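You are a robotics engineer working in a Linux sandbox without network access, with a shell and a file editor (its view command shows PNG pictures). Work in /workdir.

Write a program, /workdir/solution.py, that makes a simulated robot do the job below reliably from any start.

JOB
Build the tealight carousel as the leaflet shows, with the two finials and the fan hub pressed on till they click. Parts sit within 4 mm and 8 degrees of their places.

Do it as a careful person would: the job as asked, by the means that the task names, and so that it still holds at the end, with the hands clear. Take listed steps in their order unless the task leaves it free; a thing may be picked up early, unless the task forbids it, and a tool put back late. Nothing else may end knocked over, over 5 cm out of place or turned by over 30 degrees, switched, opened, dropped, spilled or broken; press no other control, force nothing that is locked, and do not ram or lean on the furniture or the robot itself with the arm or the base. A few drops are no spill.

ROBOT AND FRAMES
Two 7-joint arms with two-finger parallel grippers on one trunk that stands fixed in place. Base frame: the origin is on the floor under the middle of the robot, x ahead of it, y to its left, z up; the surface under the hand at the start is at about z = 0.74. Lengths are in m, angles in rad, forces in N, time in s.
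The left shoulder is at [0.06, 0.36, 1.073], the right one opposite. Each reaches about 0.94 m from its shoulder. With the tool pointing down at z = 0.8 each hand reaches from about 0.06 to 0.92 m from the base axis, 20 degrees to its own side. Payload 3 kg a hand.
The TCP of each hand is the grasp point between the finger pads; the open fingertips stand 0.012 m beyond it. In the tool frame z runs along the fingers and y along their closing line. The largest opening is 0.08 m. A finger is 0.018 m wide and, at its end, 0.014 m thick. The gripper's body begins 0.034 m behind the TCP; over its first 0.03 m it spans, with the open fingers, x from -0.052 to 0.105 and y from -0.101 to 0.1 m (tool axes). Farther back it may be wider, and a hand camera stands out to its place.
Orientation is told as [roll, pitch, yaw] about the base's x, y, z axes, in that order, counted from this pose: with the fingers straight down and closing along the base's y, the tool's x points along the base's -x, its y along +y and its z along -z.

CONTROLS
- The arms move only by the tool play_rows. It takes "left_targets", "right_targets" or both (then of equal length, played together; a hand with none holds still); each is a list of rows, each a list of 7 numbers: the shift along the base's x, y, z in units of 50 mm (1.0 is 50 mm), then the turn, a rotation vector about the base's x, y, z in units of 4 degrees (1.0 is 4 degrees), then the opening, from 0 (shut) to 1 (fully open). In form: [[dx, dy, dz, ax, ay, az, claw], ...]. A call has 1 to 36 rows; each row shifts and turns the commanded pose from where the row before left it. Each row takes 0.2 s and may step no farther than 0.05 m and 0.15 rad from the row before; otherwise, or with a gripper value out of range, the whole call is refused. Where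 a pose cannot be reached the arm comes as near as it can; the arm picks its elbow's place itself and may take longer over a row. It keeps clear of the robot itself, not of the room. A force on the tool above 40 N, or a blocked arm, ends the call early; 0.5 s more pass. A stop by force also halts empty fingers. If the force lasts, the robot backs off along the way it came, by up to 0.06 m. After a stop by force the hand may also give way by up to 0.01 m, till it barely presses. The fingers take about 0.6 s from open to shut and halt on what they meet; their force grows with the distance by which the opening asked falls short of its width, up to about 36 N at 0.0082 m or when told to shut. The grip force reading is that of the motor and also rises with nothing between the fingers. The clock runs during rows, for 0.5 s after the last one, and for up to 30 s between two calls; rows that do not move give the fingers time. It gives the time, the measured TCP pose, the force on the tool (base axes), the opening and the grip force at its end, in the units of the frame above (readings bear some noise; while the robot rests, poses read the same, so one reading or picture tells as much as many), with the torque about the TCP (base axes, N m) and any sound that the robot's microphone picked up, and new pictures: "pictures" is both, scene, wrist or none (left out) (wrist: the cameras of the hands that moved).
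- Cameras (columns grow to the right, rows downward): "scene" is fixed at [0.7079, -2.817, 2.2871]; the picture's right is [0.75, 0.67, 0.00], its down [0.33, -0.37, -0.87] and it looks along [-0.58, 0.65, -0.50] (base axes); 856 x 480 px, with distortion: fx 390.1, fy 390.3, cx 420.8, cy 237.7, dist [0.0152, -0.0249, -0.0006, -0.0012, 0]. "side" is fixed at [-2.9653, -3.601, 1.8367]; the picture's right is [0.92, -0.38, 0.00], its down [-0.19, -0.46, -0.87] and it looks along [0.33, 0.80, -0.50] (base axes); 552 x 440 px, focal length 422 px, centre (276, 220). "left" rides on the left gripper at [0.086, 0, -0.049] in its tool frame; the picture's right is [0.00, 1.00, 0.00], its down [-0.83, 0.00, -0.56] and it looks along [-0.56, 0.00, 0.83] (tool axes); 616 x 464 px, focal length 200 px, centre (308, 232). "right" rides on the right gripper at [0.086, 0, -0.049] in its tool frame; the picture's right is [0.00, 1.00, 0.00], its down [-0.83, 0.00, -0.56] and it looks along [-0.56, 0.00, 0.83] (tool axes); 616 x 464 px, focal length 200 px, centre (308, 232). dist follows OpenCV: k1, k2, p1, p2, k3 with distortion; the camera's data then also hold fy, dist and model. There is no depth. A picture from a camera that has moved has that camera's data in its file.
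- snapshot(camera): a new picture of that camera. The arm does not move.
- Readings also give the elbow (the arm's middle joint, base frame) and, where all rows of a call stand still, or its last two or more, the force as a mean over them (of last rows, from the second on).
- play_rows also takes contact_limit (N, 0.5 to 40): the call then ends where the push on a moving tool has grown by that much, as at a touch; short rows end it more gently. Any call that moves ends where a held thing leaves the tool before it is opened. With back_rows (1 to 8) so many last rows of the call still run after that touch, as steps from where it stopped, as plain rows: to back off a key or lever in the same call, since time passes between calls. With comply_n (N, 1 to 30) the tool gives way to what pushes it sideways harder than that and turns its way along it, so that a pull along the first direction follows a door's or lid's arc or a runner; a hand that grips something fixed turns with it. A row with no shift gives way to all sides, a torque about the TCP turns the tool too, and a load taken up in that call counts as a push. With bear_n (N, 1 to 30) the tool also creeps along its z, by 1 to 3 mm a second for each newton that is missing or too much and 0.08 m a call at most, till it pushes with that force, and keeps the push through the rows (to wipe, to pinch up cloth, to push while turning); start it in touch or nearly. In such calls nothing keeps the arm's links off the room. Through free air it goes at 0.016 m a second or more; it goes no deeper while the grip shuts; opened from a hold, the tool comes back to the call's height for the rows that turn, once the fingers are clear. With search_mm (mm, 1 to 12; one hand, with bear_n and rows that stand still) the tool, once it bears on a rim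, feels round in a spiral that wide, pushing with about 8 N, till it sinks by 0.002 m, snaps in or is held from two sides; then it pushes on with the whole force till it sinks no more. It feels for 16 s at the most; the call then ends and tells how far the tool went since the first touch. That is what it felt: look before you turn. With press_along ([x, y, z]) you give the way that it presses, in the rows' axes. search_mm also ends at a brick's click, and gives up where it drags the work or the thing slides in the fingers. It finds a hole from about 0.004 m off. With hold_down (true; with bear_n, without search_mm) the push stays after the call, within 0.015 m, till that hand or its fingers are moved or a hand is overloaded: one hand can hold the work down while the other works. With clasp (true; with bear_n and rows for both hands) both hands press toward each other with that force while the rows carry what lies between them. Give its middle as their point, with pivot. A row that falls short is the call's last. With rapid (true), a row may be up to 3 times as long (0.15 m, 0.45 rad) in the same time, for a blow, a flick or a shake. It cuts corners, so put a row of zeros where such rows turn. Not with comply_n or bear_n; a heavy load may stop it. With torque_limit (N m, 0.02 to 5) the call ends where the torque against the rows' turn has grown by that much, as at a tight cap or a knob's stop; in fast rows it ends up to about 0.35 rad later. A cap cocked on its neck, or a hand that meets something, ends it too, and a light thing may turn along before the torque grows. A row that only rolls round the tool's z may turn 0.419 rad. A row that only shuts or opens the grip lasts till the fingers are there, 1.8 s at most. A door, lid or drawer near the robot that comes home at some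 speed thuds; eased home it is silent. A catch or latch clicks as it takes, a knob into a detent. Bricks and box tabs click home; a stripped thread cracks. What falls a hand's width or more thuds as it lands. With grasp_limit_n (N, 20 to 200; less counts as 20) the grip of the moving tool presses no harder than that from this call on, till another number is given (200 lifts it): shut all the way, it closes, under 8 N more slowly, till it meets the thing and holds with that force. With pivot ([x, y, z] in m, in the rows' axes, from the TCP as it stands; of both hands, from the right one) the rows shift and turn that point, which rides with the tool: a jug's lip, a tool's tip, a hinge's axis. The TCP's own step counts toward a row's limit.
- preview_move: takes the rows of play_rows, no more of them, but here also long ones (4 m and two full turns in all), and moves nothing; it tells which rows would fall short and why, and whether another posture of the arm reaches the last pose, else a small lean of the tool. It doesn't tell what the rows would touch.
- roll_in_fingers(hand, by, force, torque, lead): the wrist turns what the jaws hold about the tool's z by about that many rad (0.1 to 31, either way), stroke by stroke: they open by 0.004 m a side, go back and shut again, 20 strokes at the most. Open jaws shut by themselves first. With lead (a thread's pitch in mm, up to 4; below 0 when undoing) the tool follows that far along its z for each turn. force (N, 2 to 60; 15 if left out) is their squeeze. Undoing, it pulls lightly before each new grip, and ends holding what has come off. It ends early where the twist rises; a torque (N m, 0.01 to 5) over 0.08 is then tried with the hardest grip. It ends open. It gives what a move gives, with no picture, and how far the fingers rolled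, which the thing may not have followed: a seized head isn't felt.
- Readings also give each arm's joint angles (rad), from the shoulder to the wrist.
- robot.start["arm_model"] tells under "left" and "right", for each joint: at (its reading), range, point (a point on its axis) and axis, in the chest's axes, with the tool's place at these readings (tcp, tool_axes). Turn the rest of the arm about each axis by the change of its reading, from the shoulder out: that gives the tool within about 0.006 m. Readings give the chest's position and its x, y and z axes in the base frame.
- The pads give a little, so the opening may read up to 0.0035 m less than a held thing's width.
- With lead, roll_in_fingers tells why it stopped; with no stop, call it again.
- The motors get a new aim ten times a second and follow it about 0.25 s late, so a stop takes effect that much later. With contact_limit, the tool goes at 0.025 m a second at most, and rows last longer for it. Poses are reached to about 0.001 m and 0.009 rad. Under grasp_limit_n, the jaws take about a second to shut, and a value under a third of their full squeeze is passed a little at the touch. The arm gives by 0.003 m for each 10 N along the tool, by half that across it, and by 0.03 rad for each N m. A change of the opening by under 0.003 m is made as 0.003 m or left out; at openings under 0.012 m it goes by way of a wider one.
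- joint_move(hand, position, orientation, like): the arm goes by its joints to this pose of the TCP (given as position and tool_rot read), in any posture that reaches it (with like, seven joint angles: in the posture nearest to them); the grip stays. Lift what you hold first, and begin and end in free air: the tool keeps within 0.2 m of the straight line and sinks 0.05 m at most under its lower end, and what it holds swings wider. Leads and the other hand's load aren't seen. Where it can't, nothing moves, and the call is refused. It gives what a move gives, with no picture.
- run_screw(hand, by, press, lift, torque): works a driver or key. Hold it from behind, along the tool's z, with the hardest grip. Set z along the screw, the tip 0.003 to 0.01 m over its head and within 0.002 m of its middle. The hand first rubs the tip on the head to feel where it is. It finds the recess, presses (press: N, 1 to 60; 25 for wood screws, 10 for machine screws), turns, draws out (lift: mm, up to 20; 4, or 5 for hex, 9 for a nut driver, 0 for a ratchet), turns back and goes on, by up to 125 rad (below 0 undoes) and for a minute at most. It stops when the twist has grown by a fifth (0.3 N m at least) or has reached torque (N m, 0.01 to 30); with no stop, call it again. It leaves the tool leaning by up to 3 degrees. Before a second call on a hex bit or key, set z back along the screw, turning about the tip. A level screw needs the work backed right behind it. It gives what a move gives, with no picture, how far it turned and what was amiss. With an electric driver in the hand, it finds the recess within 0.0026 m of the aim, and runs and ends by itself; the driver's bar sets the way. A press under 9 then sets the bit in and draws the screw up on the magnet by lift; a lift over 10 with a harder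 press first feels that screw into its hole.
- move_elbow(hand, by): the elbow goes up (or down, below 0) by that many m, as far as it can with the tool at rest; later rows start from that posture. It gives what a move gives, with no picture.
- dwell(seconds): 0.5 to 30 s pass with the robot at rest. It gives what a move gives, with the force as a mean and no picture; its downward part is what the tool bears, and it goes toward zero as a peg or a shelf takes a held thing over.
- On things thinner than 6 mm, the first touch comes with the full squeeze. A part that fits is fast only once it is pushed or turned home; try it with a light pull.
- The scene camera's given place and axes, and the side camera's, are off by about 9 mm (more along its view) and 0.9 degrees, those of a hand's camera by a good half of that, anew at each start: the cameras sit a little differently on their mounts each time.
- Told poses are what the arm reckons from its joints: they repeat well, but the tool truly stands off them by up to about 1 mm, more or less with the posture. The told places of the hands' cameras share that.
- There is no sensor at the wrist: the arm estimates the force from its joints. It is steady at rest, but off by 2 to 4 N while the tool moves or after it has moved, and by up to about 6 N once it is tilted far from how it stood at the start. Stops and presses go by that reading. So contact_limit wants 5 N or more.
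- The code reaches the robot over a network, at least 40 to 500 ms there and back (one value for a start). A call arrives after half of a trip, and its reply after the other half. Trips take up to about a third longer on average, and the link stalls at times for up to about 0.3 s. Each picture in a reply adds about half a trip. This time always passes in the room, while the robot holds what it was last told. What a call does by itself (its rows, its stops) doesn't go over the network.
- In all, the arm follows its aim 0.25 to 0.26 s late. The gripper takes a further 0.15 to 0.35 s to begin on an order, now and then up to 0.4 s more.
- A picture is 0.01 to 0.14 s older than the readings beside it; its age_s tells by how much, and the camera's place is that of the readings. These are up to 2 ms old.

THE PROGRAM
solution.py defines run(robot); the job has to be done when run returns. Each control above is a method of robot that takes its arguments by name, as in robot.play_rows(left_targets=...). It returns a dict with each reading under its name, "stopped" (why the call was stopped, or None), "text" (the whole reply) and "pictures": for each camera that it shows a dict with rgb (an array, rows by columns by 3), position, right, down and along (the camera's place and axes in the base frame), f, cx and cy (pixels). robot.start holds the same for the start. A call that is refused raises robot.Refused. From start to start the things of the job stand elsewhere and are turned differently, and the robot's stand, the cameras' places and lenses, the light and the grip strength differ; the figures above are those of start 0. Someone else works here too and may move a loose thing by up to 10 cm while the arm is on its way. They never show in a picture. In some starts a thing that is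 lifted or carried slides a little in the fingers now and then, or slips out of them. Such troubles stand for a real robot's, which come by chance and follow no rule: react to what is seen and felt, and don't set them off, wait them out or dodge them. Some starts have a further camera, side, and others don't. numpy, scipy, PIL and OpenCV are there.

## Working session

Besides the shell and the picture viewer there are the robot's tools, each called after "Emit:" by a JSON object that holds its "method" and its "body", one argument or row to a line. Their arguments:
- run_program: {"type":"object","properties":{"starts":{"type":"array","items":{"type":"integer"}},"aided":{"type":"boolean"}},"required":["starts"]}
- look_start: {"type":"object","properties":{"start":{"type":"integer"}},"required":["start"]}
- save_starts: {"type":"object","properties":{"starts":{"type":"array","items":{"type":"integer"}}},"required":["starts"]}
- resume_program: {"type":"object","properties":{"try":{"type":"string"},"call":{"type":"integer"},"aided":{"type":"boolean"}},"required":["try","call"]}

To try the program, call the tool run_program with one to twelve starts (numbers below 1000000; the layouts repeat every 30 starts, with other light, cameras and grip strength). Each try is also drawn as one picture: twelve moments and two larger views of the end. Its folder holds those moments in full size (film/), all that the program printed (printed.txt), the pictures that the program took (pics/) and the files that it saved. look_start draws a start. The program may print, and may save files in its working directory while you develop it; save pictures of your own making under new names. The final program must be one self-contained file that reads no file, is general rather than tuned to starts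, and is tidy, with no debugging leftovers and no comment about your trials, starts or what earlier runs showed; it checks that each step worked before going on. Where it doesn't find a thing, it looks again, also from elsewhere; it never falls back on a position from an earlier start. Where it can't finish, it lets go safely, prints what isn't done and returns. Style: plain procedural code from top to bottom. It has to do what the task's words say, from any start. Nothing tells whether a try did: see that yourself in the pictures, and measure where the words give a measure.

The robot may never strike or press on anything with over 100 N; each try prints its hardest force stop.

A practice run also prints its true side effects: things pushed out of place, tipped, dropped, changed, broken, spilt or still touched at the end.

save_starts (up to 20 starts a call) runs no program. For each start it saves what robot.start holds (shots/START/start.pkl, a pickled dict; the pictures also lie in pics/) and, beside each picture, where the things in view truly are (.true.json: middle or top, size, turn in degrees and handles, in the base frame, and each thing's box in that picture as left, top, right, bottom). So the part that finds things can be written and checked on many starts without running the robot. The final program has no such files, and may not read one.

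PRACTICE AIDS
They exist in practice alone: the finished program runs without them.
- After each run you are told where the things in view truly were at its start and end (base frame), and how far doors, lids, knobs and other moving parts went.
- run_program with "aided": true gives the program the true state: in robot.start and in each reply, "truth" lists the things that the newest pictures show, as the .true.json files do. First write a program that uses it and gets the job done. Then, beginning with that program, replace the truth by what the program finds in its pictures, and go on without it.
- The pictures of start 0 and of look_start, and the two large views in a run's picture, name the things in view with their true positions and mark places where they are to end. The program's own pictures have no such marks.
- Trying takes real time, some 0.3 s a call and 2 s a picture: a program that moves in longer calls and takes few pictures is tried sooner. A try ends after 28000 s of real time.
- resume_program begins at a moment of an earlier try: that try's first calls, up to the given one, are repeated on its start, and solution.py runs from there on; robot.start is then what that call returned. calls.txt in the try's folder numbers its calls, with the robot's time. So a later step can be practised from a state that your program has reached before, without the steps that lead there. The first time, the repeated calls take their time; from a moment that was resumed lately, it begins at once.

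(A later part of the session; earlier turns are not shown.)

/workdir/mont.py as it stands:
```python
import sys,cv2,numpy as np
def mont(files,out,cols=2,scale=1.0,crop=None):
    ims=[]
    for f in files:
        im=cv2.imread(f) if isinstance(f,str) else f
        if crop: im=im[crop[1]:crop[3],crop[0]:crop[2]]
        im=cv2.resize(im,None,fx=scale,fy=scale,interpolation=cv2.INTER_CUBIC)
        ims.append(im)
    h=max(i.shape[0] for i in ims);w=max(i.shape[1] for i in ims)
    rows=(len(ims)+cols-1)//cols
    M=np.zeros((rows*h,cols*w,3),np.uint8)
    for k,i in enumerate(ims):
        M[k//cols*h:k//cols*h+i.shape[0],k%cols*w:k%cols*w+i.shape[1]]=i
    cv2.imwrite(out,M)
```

```bash
cd /workdir; cat > truth.py <<'E'
import json,glob,pickle
def things(s):
    out={}
    for f in glob.glob(f'shots/{s}/pics/*.true.json'):
        for t in json.load(open(f))['things']:
            out[(t['name'],tuple(t['centre']))]=t
    return [out[k] for k in sorted(out)]
E
python3 -c "
from truth import *
for s in range(30):
    st=pickle.load(open(f'shots/{s}/start.pkl','rb'))
    print('==',s,[ (c,p['f'],p['rgb'].shape[:2],'dist' in p) for c,p in st['pictures'].items() if c in('left','right')], st['left_position'],st['right_position'])
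    v=0
    for t in things(s):
        if t['name']=='fan vane':
            v+=1
            if v>1: continue
        if t['name'] in ('turned pillar',): continue
        print('   ',t['name'][-8:],t['centre'],t['yaw'],t['tilt'], t['size'] if t['tilt']>5 else '', end=';')
    print()
" | cut -c1-900 | head -70
```

```text
== 0 [('right', 200.3, (464, 616), False), ('left', 200.3, (464, 616), False)] [0.4779, 0.2217, 1.0543] [0.5533, -0.2147, 1.056]
    sel base [0.631, -0.041, 0.75] -84.0 0 ;    urntable [0.72, -0.365, 0.817] -90.0 0 ;    tealight [0.521, 0.137, 0.766] -14.0 0 ;    tealight [0.583, 0.136, 0.766] 160.0 0 ;    oss beam [0.645, 0.204, 0.772] 1.0 0 ;    fan vane [0.523, 0.297, 0.775] 91.0 3 ;    den tree [0.598, -0.479, 0.768] 2.0 0 ;    den tree [0.603, -0.406, 0.778] -90.0 0 ;    den tree [0.603, -0.353, 0.778] -90.0 0 ;
== 1 [('right', 200.3, (464, 616), False), ('left', 200.3, (464, 616), False)] [0.4908, 0.366, 1.0096] [0.4073, -0.0497, 1.0473]
    sel base [0.694, 0.152, 0.75] -89.0 0 ;    urntable [0.72, -0.165, 0.817] -90.0 0 ;    tealight [0.495, 0.353, 0.766] -175.0 0 ;    tealight [0.607, 0.275, 0.759] 0.0 90 [0.038, 0.038, 0.016];    oss beam [0.638, 0.383, 0.772] 0.0 0 ;    fan vane [0.518, 0.479, 0.775] 90.0 3 ;    den tree [0.553, -0.267, 0.768] -49.0 0 ;    den tree [0.603, -0.153, 0.778] -90.0 0 ;    den tree [0.603, -0.1, 0.778] -90.0 0 ;
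== 2 [('right', 200.3, (464, 616), False), ('left', 200.3, (464, 616), False)] [0.6246, 0.3088, 1.0884] [0.5456, -0.1332, 0.9934]
    sel base [0.514, 0.026, 0.75] -90.0 0 ;    urntable [0.57, -0.315, 0.817] -90.0 0 ;    tealight [0.345, 0.217, 0.766] -169.0 0 ;    tealight [0.453, 0.172, 0.766] -90.0 0 ;    oss beam [0.488, 0.233, 0.772] 0.0 0 ;    fan vane [0.368, 0.329, 0.775] 90.0 3 ;    den tree [0.42, -0.429, 0.768] -170.0 0 ;    den tree [0.453, -0.25, 0.778] -90.0 0 ;    den tree [0.503, -0.423, 0.768] -179.0 0 ;
== 3 [('right', 200.3, (464, 616), False), ('left', 200.3, (464, 616), False)] [0.5017, 0.2234, 1.0409] [0.5025, -0.15, 0.9835]
    sel base [0.623, -0.007, 0.75] -88.0 0 ;    urntable [0.681, -0.32, 0.817] -91.0 0 ;    tealight [0.44, 0.16, 0.766] 93.0 0 ;    tealight [0.447, 0.231, 0.766] 49.0 0 ;    oss beam [0.588, 0.233, 0.772] 0.0 0 ;    fan vane [0.468, 0.329, 0.775] 90.0 3 ;    den tree [0.542, -0.405, 0.768] -138.0 0 ;    den tree [0.565, -0.253, 0.778] -91.0 0 ;    den tree [0.618, -0.429, 0.768] -25.0 0 ;
== 4 [('right', 200.3, (464, 616), False), ('left', 200.3, (464, 616), False)] [0.5721, 0.1941, 1.0369] [0.4814, -0.2536, 1.0644]
    sel base [0.648, -0.02, 0.75] -87.0 0 ;    urntable [0.679, -0.366, 0.817] -91.0 0 ;    tealight [0.42, 0.147, 0.759] 90.0 90 [0.038, 0.038, 0.016];    tealight [0.555, 0.133, 0.766] -89.0 0 ;    oss beam [0.588, 0.195, 0.772] 1.0 0 ;    fan vane [0.465, 0.288, 0.775] 92.0 3 ;    den tree [0.562, -0.406, 0.778] -91.0 0 ;    den tree [0.562, -0.353, 0.778] -91.0 0 ;    den tree [0.563, -0.3, 0.778] -91.0 0 ;
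== 5 [('right', 200.3, (464, 616), False), ('left', 200.3, (464, 616), False)] [0.4242, 0.407, 1.0456] [0.4086, -0.04, 1.0497]
    sel base [0.527, 0.151, 0.75] -85.0 0 ;    urntable [0.579, -0.17, 0.817] -91.0 0 ;    tealight [0.32, 0.326, 0.759] -88.0 90 [0.038, 0.038, 0.016];    tealight [0.453, 0.322, 0.766] -90.0 0 ;    oss beam [0.488, 0.383, 0.772] 0.0 0 ;    fan vane [0.368, 0.479, 0.775] 90.0 3 ;    den tree [0.461, -0.209, 0.778] -91.0 0 ;    den tree [0.464, -0.103, 0.778] -91.0 0 ;    den tree [0.548, -0.275, 0.768] -88.0 0 ;
== 6 [('right', 200.3, (464, 616), False), ('left', 200.3, (464, 616), False)] [0.5478, 0.2204, 1.0891] [0.5067, -0.2027, 1.0509]
    sel base [0.519, 0.015, 0.75] -91.0 0 ;    urntable [0.57, -0.315, 0.817] -90.0 0 ;    tealight [0.367, 0.181, 0.766] 24.0 0 ;    tealight [0.45, 0.139, 0.759] 0.0 90 [0.038, 0.038, 0.016];    oss beam [0.493, 0.246, 0.772] -1.0 0 ;    fan vane [0.375, 0.344, 0.775] 89.0 3 ;    den tree [0.453, -0.303, 0.778] -90.0 0 ;    den tree [0.453, -0.25, 0.778] -90.0 0 ;    den tree [0.508, -0.424, 0.768] 147.0 0 ;
== 7 [('right', 200.3, (464, 616), False), ('left', 200.3, (464, 616), False)] [0.4536, 0.3737, 0.9992] [0.48, -0.07, 0.986]
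    sel base [0.537, 0.119, 0.75] -93.0 0 ;    urntable [0.62, -0.215, 0.817] -90.0 0 ;    tealight [0.457, 0.272, 0.766] 113.0 0 ;    tealight [0.518, 0.298, 0.766] -84.0 0 ;    oss beam [0.547, 0.362, 0.772] 6.0 0 ;    fan vane [0.418, 0.445, 0.775] 96.0 3 ;    den tree [0.438, -0.307, 0.768] 45.0 0 ;    den tree [0.503, -0.203, 0.778] -90.0 0 ;    den tree [0.503, -0.15, 0.778] -90.0 0 ;
== 8 [('right', 200.3, (464, 616), False), ('left', 200.3, (464, 616), False)] [0.4221, 0.3375, 1.034] [0.4057, -0.0613, 1.0502]
    sel base [0.652, 0.105, 0.75] -89.0 0 ;    urntable [0.67, -0.215, 0.817] -90.0 0 ;    tealight [0.461, 0.276, 0.766] 36.0 0 ;    tealight [0.558, 0.287, 0.766] -89.0 0 ;    oss beam [0.591, 0.349, 0.772] 1.0 0 ;    fan vane [0.469, 0.442, 0.775] 91.0 3 ;    den tree [0.506, -0.302, 0.768] -93.0 0 ;    den tree [0.55, -0.326, 0.768] -147.0 0 ;    den tree [0.553, -0.203, 0.778] -90.0 0 ;
== 9 [('right', 200.3, (464, 616), False), ('left', 200.3, (464, 616), False)] [0.4767, 0.2555, 0.9927] [0.5785, -0.1207, 1.0787]
    sel base [0.529, 0.051, 0.75] -94.0 0 ;    urntable [0.62, -0.265, 0.817] -90.0 0 ;    tealight [0.44, 0.208, 0.766] 104.0 0 ;    tealight [0.515, 0.186, 0.759] -7.0 53 [0.038, 0.038, 0.016];    oss beam [0.538, 0.283, 0.772] 0.0 0 ;    fan vane [0.418, 0.379, 0.775] 90.0 3 ;    den tree [0.476, -0.354, 0.768] 41.0 0 ;    den tree [0.503, -0.306, 0.778] -90.0 0 ;    den tree [0.503, -0.2, 0.778] -90.0 0 ;
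== 10 [('right', 200.3, (464, 616), False), ('left', 200.3, (464, 616), False)] [0.5165, 0.432, 1.0623] [0.5223, -0.0051, 1.0195]
    sel base [0.428, 0.109, 0.75] -81.0 0 ;    urntable [0.52, -0.215, 0.817] -90.0 0 ;    tealight [0.269, 0.342, 0.759] 93.0 90 [0.038, 0.038, 0.016];    tealight [0.402, 0.274, 0.766] -90.0 0 ;    oss beam [0.437, 0.335, 0.772] 0.0 0 ;    fan vane [0.316, 0.43, 0.775] 90.0 3 ;    den tree [0.339, -0.319, 0.768] 128.0 0 ;    den tree [0.403, -0.256, 0.778] -90.0 0 ;    den tree [0.403, -0.203, 0.778] -90.0 0 ;
== 11 [('right', 200.3, (464, 616), False), ('left', 200.3, (464, 616), False)] [0.415, 0.3083, 1.0894] [0.5842, -0.1146, 1.0894]
    sel base [0.665, 0.087, 0.75] -90.0 0 ;    urntable [0.73, -0.229, 0.817] -91.0 0 ;    tealight [0.504, 0.234, 0.758] 103.0 44 [0.038, 0.038, 0.016];    tealight [0.626, 0.259, 0.766] -71.0 0 ;    oss beam [0.647, 0.342, 0.772] 3.0 0 ;    fan vane [0.521, 0.431, 0.775] 93.0 3 ;    den tree [0.613, -0.269, 0.778] -91.0 0 ;    den tree [0.613, -0.216, 0.778] -91.0 0 ;    den tree [0.614, -0.163, 0.778] -91.0 0 ;
== 12 [('right', 200.3, (464, 616), False), ('left', 200.3, (464, 616), False)] [0.514, 0.3361, 1.0469] [0.6455, -0.1127, 1.0795]
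    sel base [0.504, 0.057, 0.75] -92.0 0 ;    urntable [0.588, -0.257, 0.817] -87.0 0 ;    tealight [0.346, 0.214, 0.766] 31.0 0 ;    tealight [0.419, 0.2, 0.766] -53.0 0 ;    oss beam [0.483, 0.28, 0.772] -2.0 0 ;    fan vane [0.367, 0.381, 0.775] 88.0 3 ;    den tree [0.468, -0.197, 0.778] -87.0 0 ;    den tree [0.473, -0.303, 0.778] -87.0 0 ;    den tree [0.566, -0.37, 0.768] 39.0 0 ;
== 13 [('right', 200.3, (464, 616), False), ('left', 200.3, (464, 616), False)] [0.6034, 0.2857, 1.015] [0.567, -0.1704, 0.9981]
    sel base [0.484, -0.005, 0.75] -93.0 0 ;    urntable [0.57, -0.315, 0.817] -90.0 0 ;    tealight [0.391, 0.137, 0.758] -91.0 39 [0.038, 0.038, 0.016];    tealight [0.472, 0.186, 0.766] 6.0 0 ;    oss beam [0.491, 0.235, 0.772] -2.0 0 ;    fan vane [0.375, 0.335, 0.775] 88.0 3 ;    den tree [0.427, -0.422, 0.768] 4.0 0 ;    den tree [0.453, -0.303, 0.778] -90.0 0 ;    den tree [0.453, -0.25, 0.778] -90.0 0 ;
== 14 [('right', 200.3, (464, 616), False), ('left', 200.3, (464, 616), False)] [0.5271, 0.3434, 1.0887] [0.6478, -0.1259, 1.0706]
    sel base [0.623, 0.058, 0.75] -92.0 0 ;    urntable [0.67, -0.265, 0.817] -90.0 0 ;    tealight [0.492, 0.201, 0.766] 90.0 0 ;    tealight [0.555, 0.219, 0.766] -89.0 0 ;    oss beam [0.589, 0.28, 0.772] 1.0 0 ;    fan vane [0.468, 0.374, 0.775] 91.0 3 ;    den tree [0.518, -0.358, 0.768] 21.0 0 ;    den tree [0.553, -0.253, 0.778] -90.0 0 ;    den tree [0.553, -0.2, 0.778] -90.0 0 ;
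== 15 [('right', 200.3, (464, 616), False), ('left', 200.3, (464, 616), False)] [0.4476, 0.3055, 0.9914] [0.5457, -0.158, 1.0664]
    sel base [0.668, 0.11, 0.75] -90.0 0 ;    urntable [0.72, -0.215, 0.817] -90.0 0 ;    tealight [0.49, 0.281, 0.766] 5.0 0 ;    tealight [0.603, 0.272, 0.766] -90.0 0 ;    oss beam [0.638, 0.333, 0.772] 0.0 0 ;    fan vane [0.518, 0.429, 0.775] 90.0 3 ;    den tree [0.603, -0.203, 0.778] -90.0 0 ;    den tree [0.603, -0.15, 0.778] -90.0 0 ;    den tree [0.64, -0.325, 0.768] -85.0 0 ;
== 16 [('right', 200.3, (464, 616), False), ('left', 200.3, (464, 616), False)] [0.6078, 0.2521, 1.0271] [0.6045, -0.1934, 1.0834]
    sel base [0.581, 0.009, 0.75] -89.0 0 ;    urntable [0.62, -0.315, 0.817] -90.0 0 ;    tealight [0.401, 0.153, 0.766] 19.0 0 ;    tealight [0.497, 0.154, 0.766] -143.0 0 ;    oss beam [0.538, 0.233, 0.772] 0.0 0 ;    fan vane [0.418, 0.329, 0.775] 90.0 3 ;    den tree [0.503, -0.356, 0.778] -90.0 0 ;    den tree [0.503, -0.25, 0.778] -90.0 0 ;    den tree [0.576, -0.425, 0.768] -148.0 0 ;
== 17 [('right', 200.3, (464, 616), False), ('left', 200.3, (464, 616), False)] [0.4974, 0.3713, 1.0695] [0.4803, -0.0736, 1.0352]
    sel base [0.561, 0.133, 0.75] -93.0 0 ;    urntable [0.635, -0.219, 0.817] -89.0 0 ;    tealight [0.414, 0.379, 0.766] 164.0 0 ;    tealight [0.417, 0.278, 0.759] -42.0 53 [0.038, 0.038, 0.016];    oss beam [0.546, 0.377, 0.772] 1.0 0 ;    fan vane [0.424, 0.471, 0.775] 91.0 3 ;    den tree [0.469, -0.324, 0.768] 78.0 0 ;    den tree [0.517, -0.156, 0.778] -89.0 0 ;    den tree [0.519, -0.262, 0.778] -89.0 0 ;
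== 18 [('right', 200.3, (464, 616), False), ('left', 200.3, (464, 616), False)] [0.459, 0.3942, 1.045] [0.6257, -0.0413, 1.0858]
    sel base [0.627, 0.165, 0.75] -88.0 0 ;    urntable [0.67, -0.165, 0.817] -90.0 0 ;    tealight [0.466, 0.275, 0.759] -1.0 90 [0.038, 0.038, 0.016];    tealight [0.544, 0.311, 0.766] -135.0 0 ;    oss beam [0.589, 0.387, 0.772] 2.0 0 ;    fan vane [0.466, 0.478, 0.775] 92.0 3 ;    den tree [0.528, -0.253, 0.768] 103.0 0 ;    den tree [0.553, -0.153, 0.778] -90.0 0 ;    den tree [0.67, -0.271, 0.768] 151.0 0 ;
== 19 [('right', 200.3, (464, 616), False), ('left', 200.3, (464, 616), False)] [0.4698, 0.4223, 1.0337] [0.6587, -0.051, 1.0466]
    sel base [0.535, 0.104, 0.75] -88.0 0 ;    urntable [0.57, -0.215, 0.817] -90.0 0 ;    tealight [0.339, 0.331, 0.766] 126.0 0 ;    tealight [0.453, 0.272, 0.766] -90.0 0 ;    oss beam [0.488, 0.333, 0.772] 0.0 0 ;    fan vane [0.368, 0.429, 0.775] 90.0 3 ;    den tree [0.392, -0.311, 0.768] 103.0 0 ;    den tree [0.453, -0.15, 0.778] -90.0 0 ;    den tree [0.591, -0.314, 0.768] -1.0 0 ;
== 20 [('right', 200.3, (464, 616), False), ('left', 200.3, (464, 616), False)] [0.5842, 0.2067, 1.0793] [0.6254, -0.2402, 0.9959]
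    sel base [0.524, -0.021, 0.75] -95.0 0 ;    urntable [0.62, -0.365, 0.817] -90.0 0 ;    tealight [0.39, 0.135, 0.758] 102.0 41 [0.038, 0.038, 0.016];    tealight [0.485, 0.161, 0.766] -98.0 0 ;    oss beam [0.529, 0.217, 0.772] -8.0 0 ;    fan vane [0.423, 0.328, 0.775] 82.0 3 ;    den tree [0.424, -0.46, 0.768] -85.0 0 ;    den tree [0.503, -0.353, 0.778] -90.0 0 ;    den tree [0.503, -0.3, 0.778] -90.0 0 ;
== 21 [('right', 200.3, (464, 616), False), ('left', 200.3, (464, 616), False)] [0.4358, 0.3399, 0.9859] [0.633, -0.1119, 1.0158]
    sel base [0.479, 0.101, 0.75] -92.0 0 ;    urntable [0.57, -0.215, 0.817] -90.0 0 ;    tealight [0.378, 0.247, 0.766] -104.0 0 ;    tealight [0.453, 0.272, 0.766] -90.0 0 ;    oss beam [0.488, 0.333, 0.772] 0.0 0 ;    fan vane [0.368, 0.429, 0.775] 90.0 3 ;    den tree [0.381, -0.304, 0.768] 63.0 0 ;    den tree [0.453, -0.203, 0.778] -90.0 0 ;    den tree [0.453, -0.15, 0.778] -90.0 0 ;
== 22 [('right', 200.3, (464, 616), False), ('left', 200.3, (464, 616), False)] [0.509, 0.4403, 1.0618] [0.4074, -0.0503, 1.0475]
    sel base [0.595, 0.171, 0.75] -88.0 0 ;    urntable [0.67, -0.165, 0.817] -90.0 0 ;    tealight [0.473, 0.361, 0.766] -97.0 0 ;    tealight [0.542, 0.352, 0.766] -97.0 0 ;    oss beam [0.585, 0.408, 0.772] -7.0 0 ;    fan vane [0.478, 0.519, 0.775] 83.0 3 ;    den tree [0.531, -0.276, 0.768] -162.0 0 ;    den tree [0.553, -0.153, 0.778] -90.0 0 ;    den tree [0.579, -0.28, 0.768] -139.0 0 ;
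== 23 [('right', 200.3, (464, 616), False), ('left', 200.3, (464, 616), False)] [0.4777, 0.4203, 1.0385] [0.6471, -0.0456, 1.004]
    sel base [0.617, 0.114, 0.75] -93.0 0 ;    urntable [0.679, -0.204, 0.817] -88.0 0 ;    tealight [0.443, 0.34, 0.766] -37.0 0 ;    tealight [0.549, 0.247, 0.759] -2.0 90 [0.038, 0.038, 0.016];    oss beam [0.592, 0.355, 0.772] -1.0 0 ;    fan vane [0.474, 0.453, 0.775] 89.0 3 ;    den tree [0.559, -0.143, 0.778] -88.0 0 ;    den tree [0.561, -0.196, 0.778] -88.0 0 ;    den tree [0.585, -0.322, 0.768] -95.0 0 ;
== 24 [('right', 200.3, (464, 616), False), ('left', 200.3, (464, 616), False)] [0.3376, 0.3861, 1.0451] [0.5744, -0.031, 1.046]
    sel base [0.515, 0.174, 0.75] -85.0 0 ;    urntable [0.637, -0.157, 0.817] -85.0 0 ;    tealight [0.366, 0.335, 0.759] 85.0 90 [0.038, 0.038, 0.016];    tealight [0.501, 0.338, 0.766] -93.0 0 ;    oss beam [0.54, 0.397, 0.772] -3.0 0 ;    fan vane [0.425, 0.5, 0.775] 87.0 3 ;    den tree [0.514, -0.103, 0.778] -85.0 0 ;    den tree [0.519, -0.156, 0.778] -85.0 0 ;    den tree [0.524, -0.208, 0.778] -85.0 0 ;
== 25 [('right', 200.3, (464, 616), False), ('left', 200.3, (464, 616), False)] [0.4581, 0.3999, 1.0521] [0.5049, -0.0942, 0.9847]
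    sel base [0.504, 0.103, 0.75] -83.0 0 ;    urntable [0.57, -0.215, 0.817] -90.0 0 ;    tealight [0.342, 0.301, 0.758] -78.0 47 [0.038, 0.038, 0.016];    tealight [0.425, 0.275, 0.766] 12.0 0 ;    oss beam [0.498, 0.349, 0.772] 6.0 0 ;    fan vane [0.37, 0.433, 0.775] 96.0 3 ;    den tree [0.4, -0.318, 0.768] 96.0 0 ;    den tree [0.453, -0.15, 0.778] -90.0 0 ;    den tree [0.493, -0.328, 0.768] 62.0 0 ;
== 26 [('right', 200.3, (464, 616), False), ('left', 200.3, (464, 616), False)] [0.4697, 0.4002, 1.08] [0.48, -0.0725, 1.0179]
    sel base [0.538, 0.12, 0.75] -94.0 0 ;    urntable [0.62, -0.215, 0.817] -90.0 0 ;    tealight [0.369, 0.287, 0.759] -95.0 90 [0.038, 0.038, 0.016];    tealight [0.504, 0.283, 0.766] -92.0 0 ;    oss beam [0.541, 0.343, 0.772] -2.0 0 ;    fan vane [0.424, 0.442, 0.775] 88.0 3 ;    den tree [0.465, -0.328, 0.768] -10.0 0 ;    den tree [0.503, -0.15, 0.778] -90.0 0 ;    den tree [0.62, -0.321, 0.768] -153.0 0 ;
== 27 [('right', 200.3, (464, 616), False), ('left', 200.3, (464, 616), False)] [0.3855, 0.3396, 1.0903] [0.6085, -0.1293, 1.0507]
    sel base [0.618, 0.11, 0.75] -90.0 0 ;    urntable [0.669, -0.204, 0.817] -86.0 0 ;    tealight [0.44, 0.228, 0.759] 178.0 90 [0.038, 0.038, 0.016];    tealight [0.549, 0.225, 0.759] -180.0 90 [0.038, 0.038, 0.016];    oss beam [0.588, 0.333, 0.772] 0.0 0 ;    fan vane [0.468, 0.429, 0.775] 90.0 3 ;    den tree [0.504, -0.326, 0.768] -114.0 0 ;    den tree [0.547, -0.148, 0.778] -86.0 0 ;    den tree [0.576, -0.323, 0.768] 84.0 0 ;
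== 28 [('right', 200.3, (464, 616), False), ('left', 200.3, (464, 616), False)] [0.5212, 0.448, 1.0023] [0.5976, -0.0337, 1.0201]
    sel base [0.542, 0.15, 0.75] -95.0 0 ;    urntable [0.57, -0.165, 0.817] -90.0 0 ;    tealight [0.389, 0.294, 0.759] 178.0 53 [0.038, 0.038, 0.016];    tealight [0.462, 0.336, 0.766] -85.0 0 ;    oss beam [0.491, 0.4, 0.772] 5.0 0 ;    fan vane [0.364, 0.485, 0.775] 95.0 3 ;    den tree [0.419, -0.269, 0.768] 139.0 0 ;    den tree [0.516, -0.274, 0.768] 97.0 0 ;    den tree [0.556, -0.279, 0.768] 87.0 0 ;
== 29 [('right', 200.3, (464, 616), False), ('left', 200.3, (464, 616), False)] [0.5347, 0.3171, 0.9816] [0.4902, -0.1635, 1.0651]
    sel base [0.474, 0.044, 0.75] -88.0 0 ;    urntable [0.57, -0.265, 0.817] -90.0 0 ;    tealight [0.354, 0.257, 0.766] -23.0 0 ;    tealight [0.429, 0.198, 0.766] -141.0 0 ;    tealight [0.563, 0.207, 0.766] -179.0 0 ;    oss beam [0.491, 0.281, 0.772] 3.0 0 ;    fan vane [0.415, 0.373, 0.775] 93.0 3 ;    den tree [0.374, -0.357, 0.768] 10.0 0 ;    den tree [0.453, -0.2, 0.778] -90.0 0 ;    den tree [0.531, -0.379, 0.768] 125.0 0 ;
```

```bash
cd /workdir; cat > geo.py <<'E'
import numpy as np, cv2, json, pickle
def load(path):
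    c=json.load(open(path[:-4]+'.json'))
    c={k:(np.array(v) if isinstance(v,list) else v) for k,v in c.items()}
    c['rgb']=cv2.imread(path)[:,:,::-1].copy()
    return c
def proj(c,P):
    d=np.asarray(P,float)-c['position']
    z=d@c['along']
    return np.stack([c['cx']+c['f']*(d@c['right'])/z,c['cy']+c['f']*(d@c['down'])/z],-1)
def back(c,uv,z):
    uv=np.asarray(uv,float)
    d=c['along']+((uv[...,0:1]-c['cx'])/c['f'])*c['right']+((uv[...,1:2]-c['cy'])/c['f'])*c['down']
    return c['position']+d*((z-c['position'][2])/d[...,2:3])
def ortho(c,x0,x1,y0,y1,z,res):
    xs=np.arange(x1,x0,-res);ys=np.arange(y1,y0,-res)
    X,Y=np.meshgrid(xs,ys,indexing='ij')
    uv=proj(c,np.stack([X,Y,np.full_like(X,z)],-1)).astype(np.float32)
    return cv2.remap(c['rgb'],uv[...,0],uv[...,1],cv2.INTER_CUBIC)
E
python3 -c "
from geo import *
from truth import *
from mont import *
ims=[]
for s in range(30):
    b=[t for t in things(s) if t['name']=='cross beam'][0]['centre']
    c=load(f'shots/{s}/pics/000_left.png')
    o=ortho(c,b[0]-.24,b[0]+.22,b[1]-.22,b[1]+.17,0.765,0.0013)[:,:,::-1].copy()
    cv2.putText(o,str(s),(5,20),0,0.7,(0,255,255),2)
    ims.append(o)
mont(ims[:15],'v/a.png',5);mont(ims[15:],'v/b.png',5)
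"
```

```text
(no output)
```

View /workdir/v/a.png

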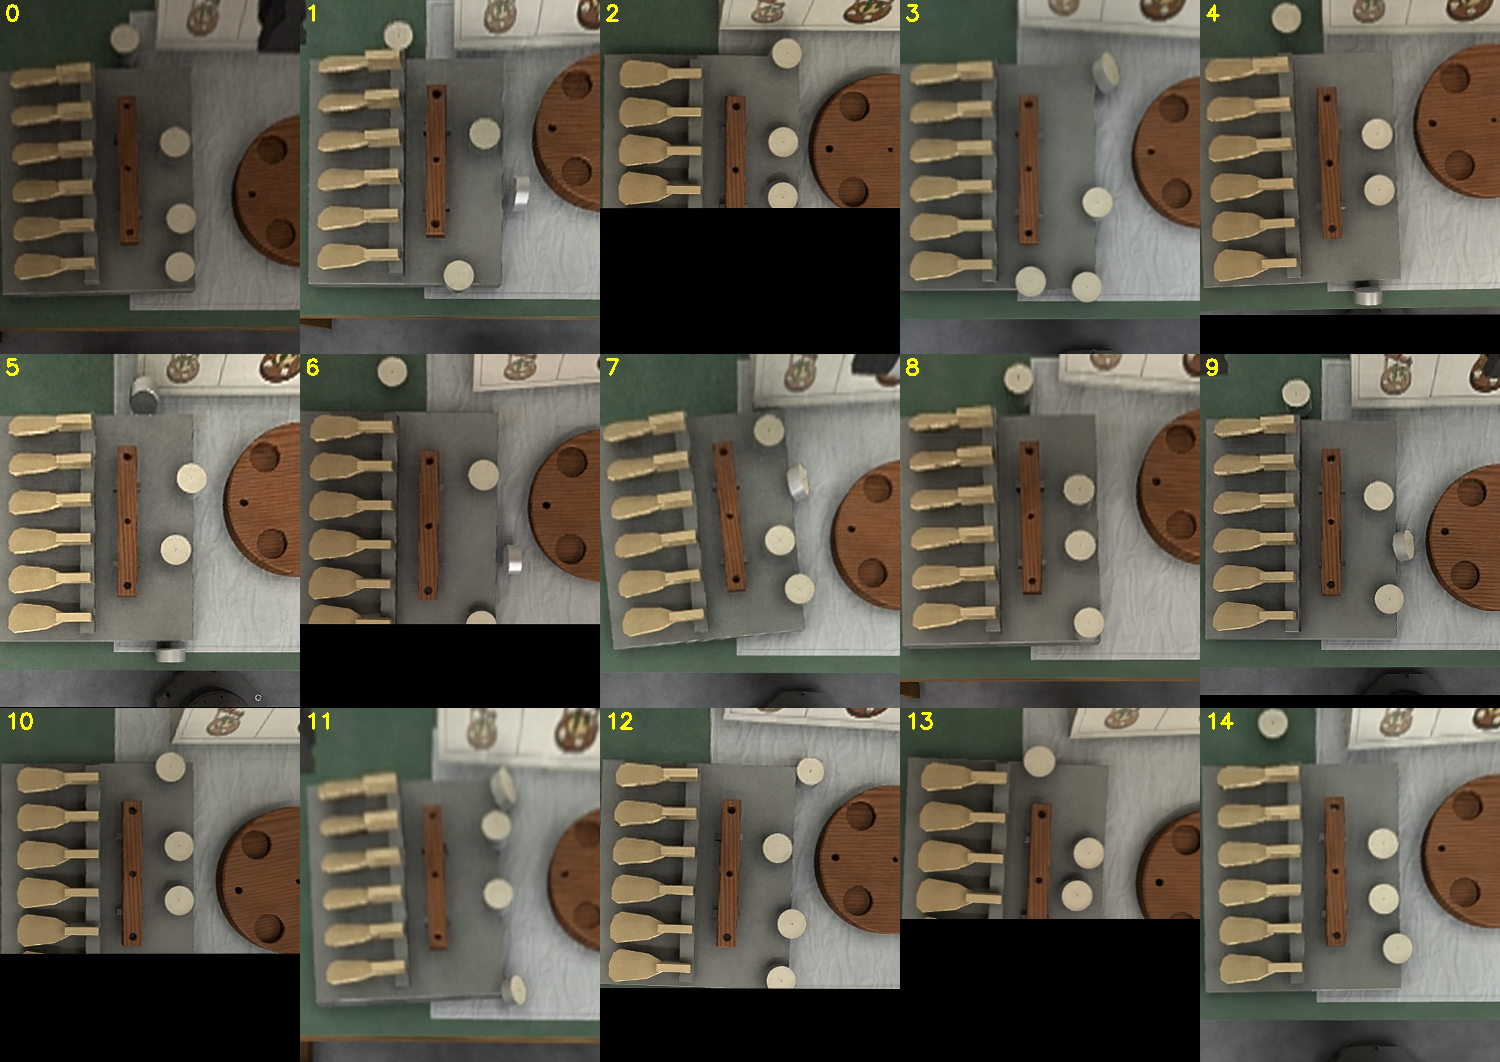

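View /workdir/v/b.png

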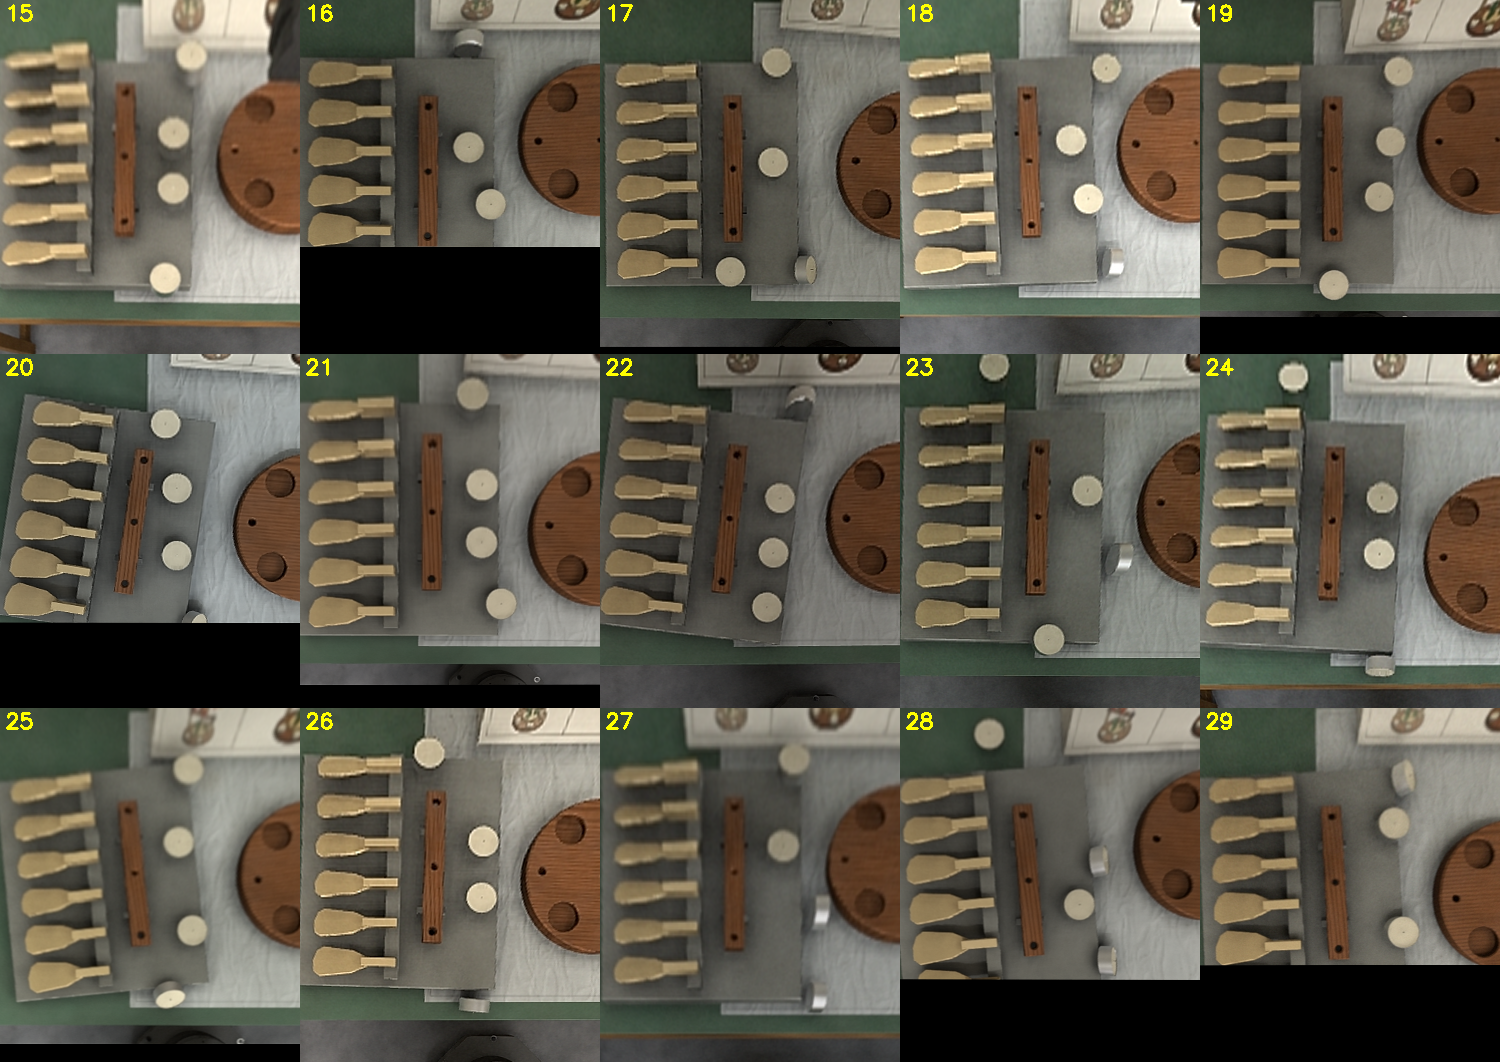

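```bash
cd /workdir; python3 -c "
from geo import *
from truth import *
from mont import *
ims=[]
for s in range(30):
    b=[t for t in things(s) if 'turntable' in t['name']][0]['centre']
    c=load(f'shots/{s}/pics/000_right.png')
    o=ortho(c,b[0]-.26,b[0]+.20,b[1]-.17,b[1]+.22,0.755,0.0013)[:,:,::-1].copy()
    cv2.putText(o,str(s),(5,20),0,0.7,(0,255,255),2)
    ims.append(o)
mont(ims[:15],'v/a.png',5);mont(ims[15:],'v/b.png',5)
mont([f'shots/{s}/pics/000_scene.png' for s in (1,2,3,4,5,6)],'v/c.png',2,0.9)
"
```

```text
(no output)
```

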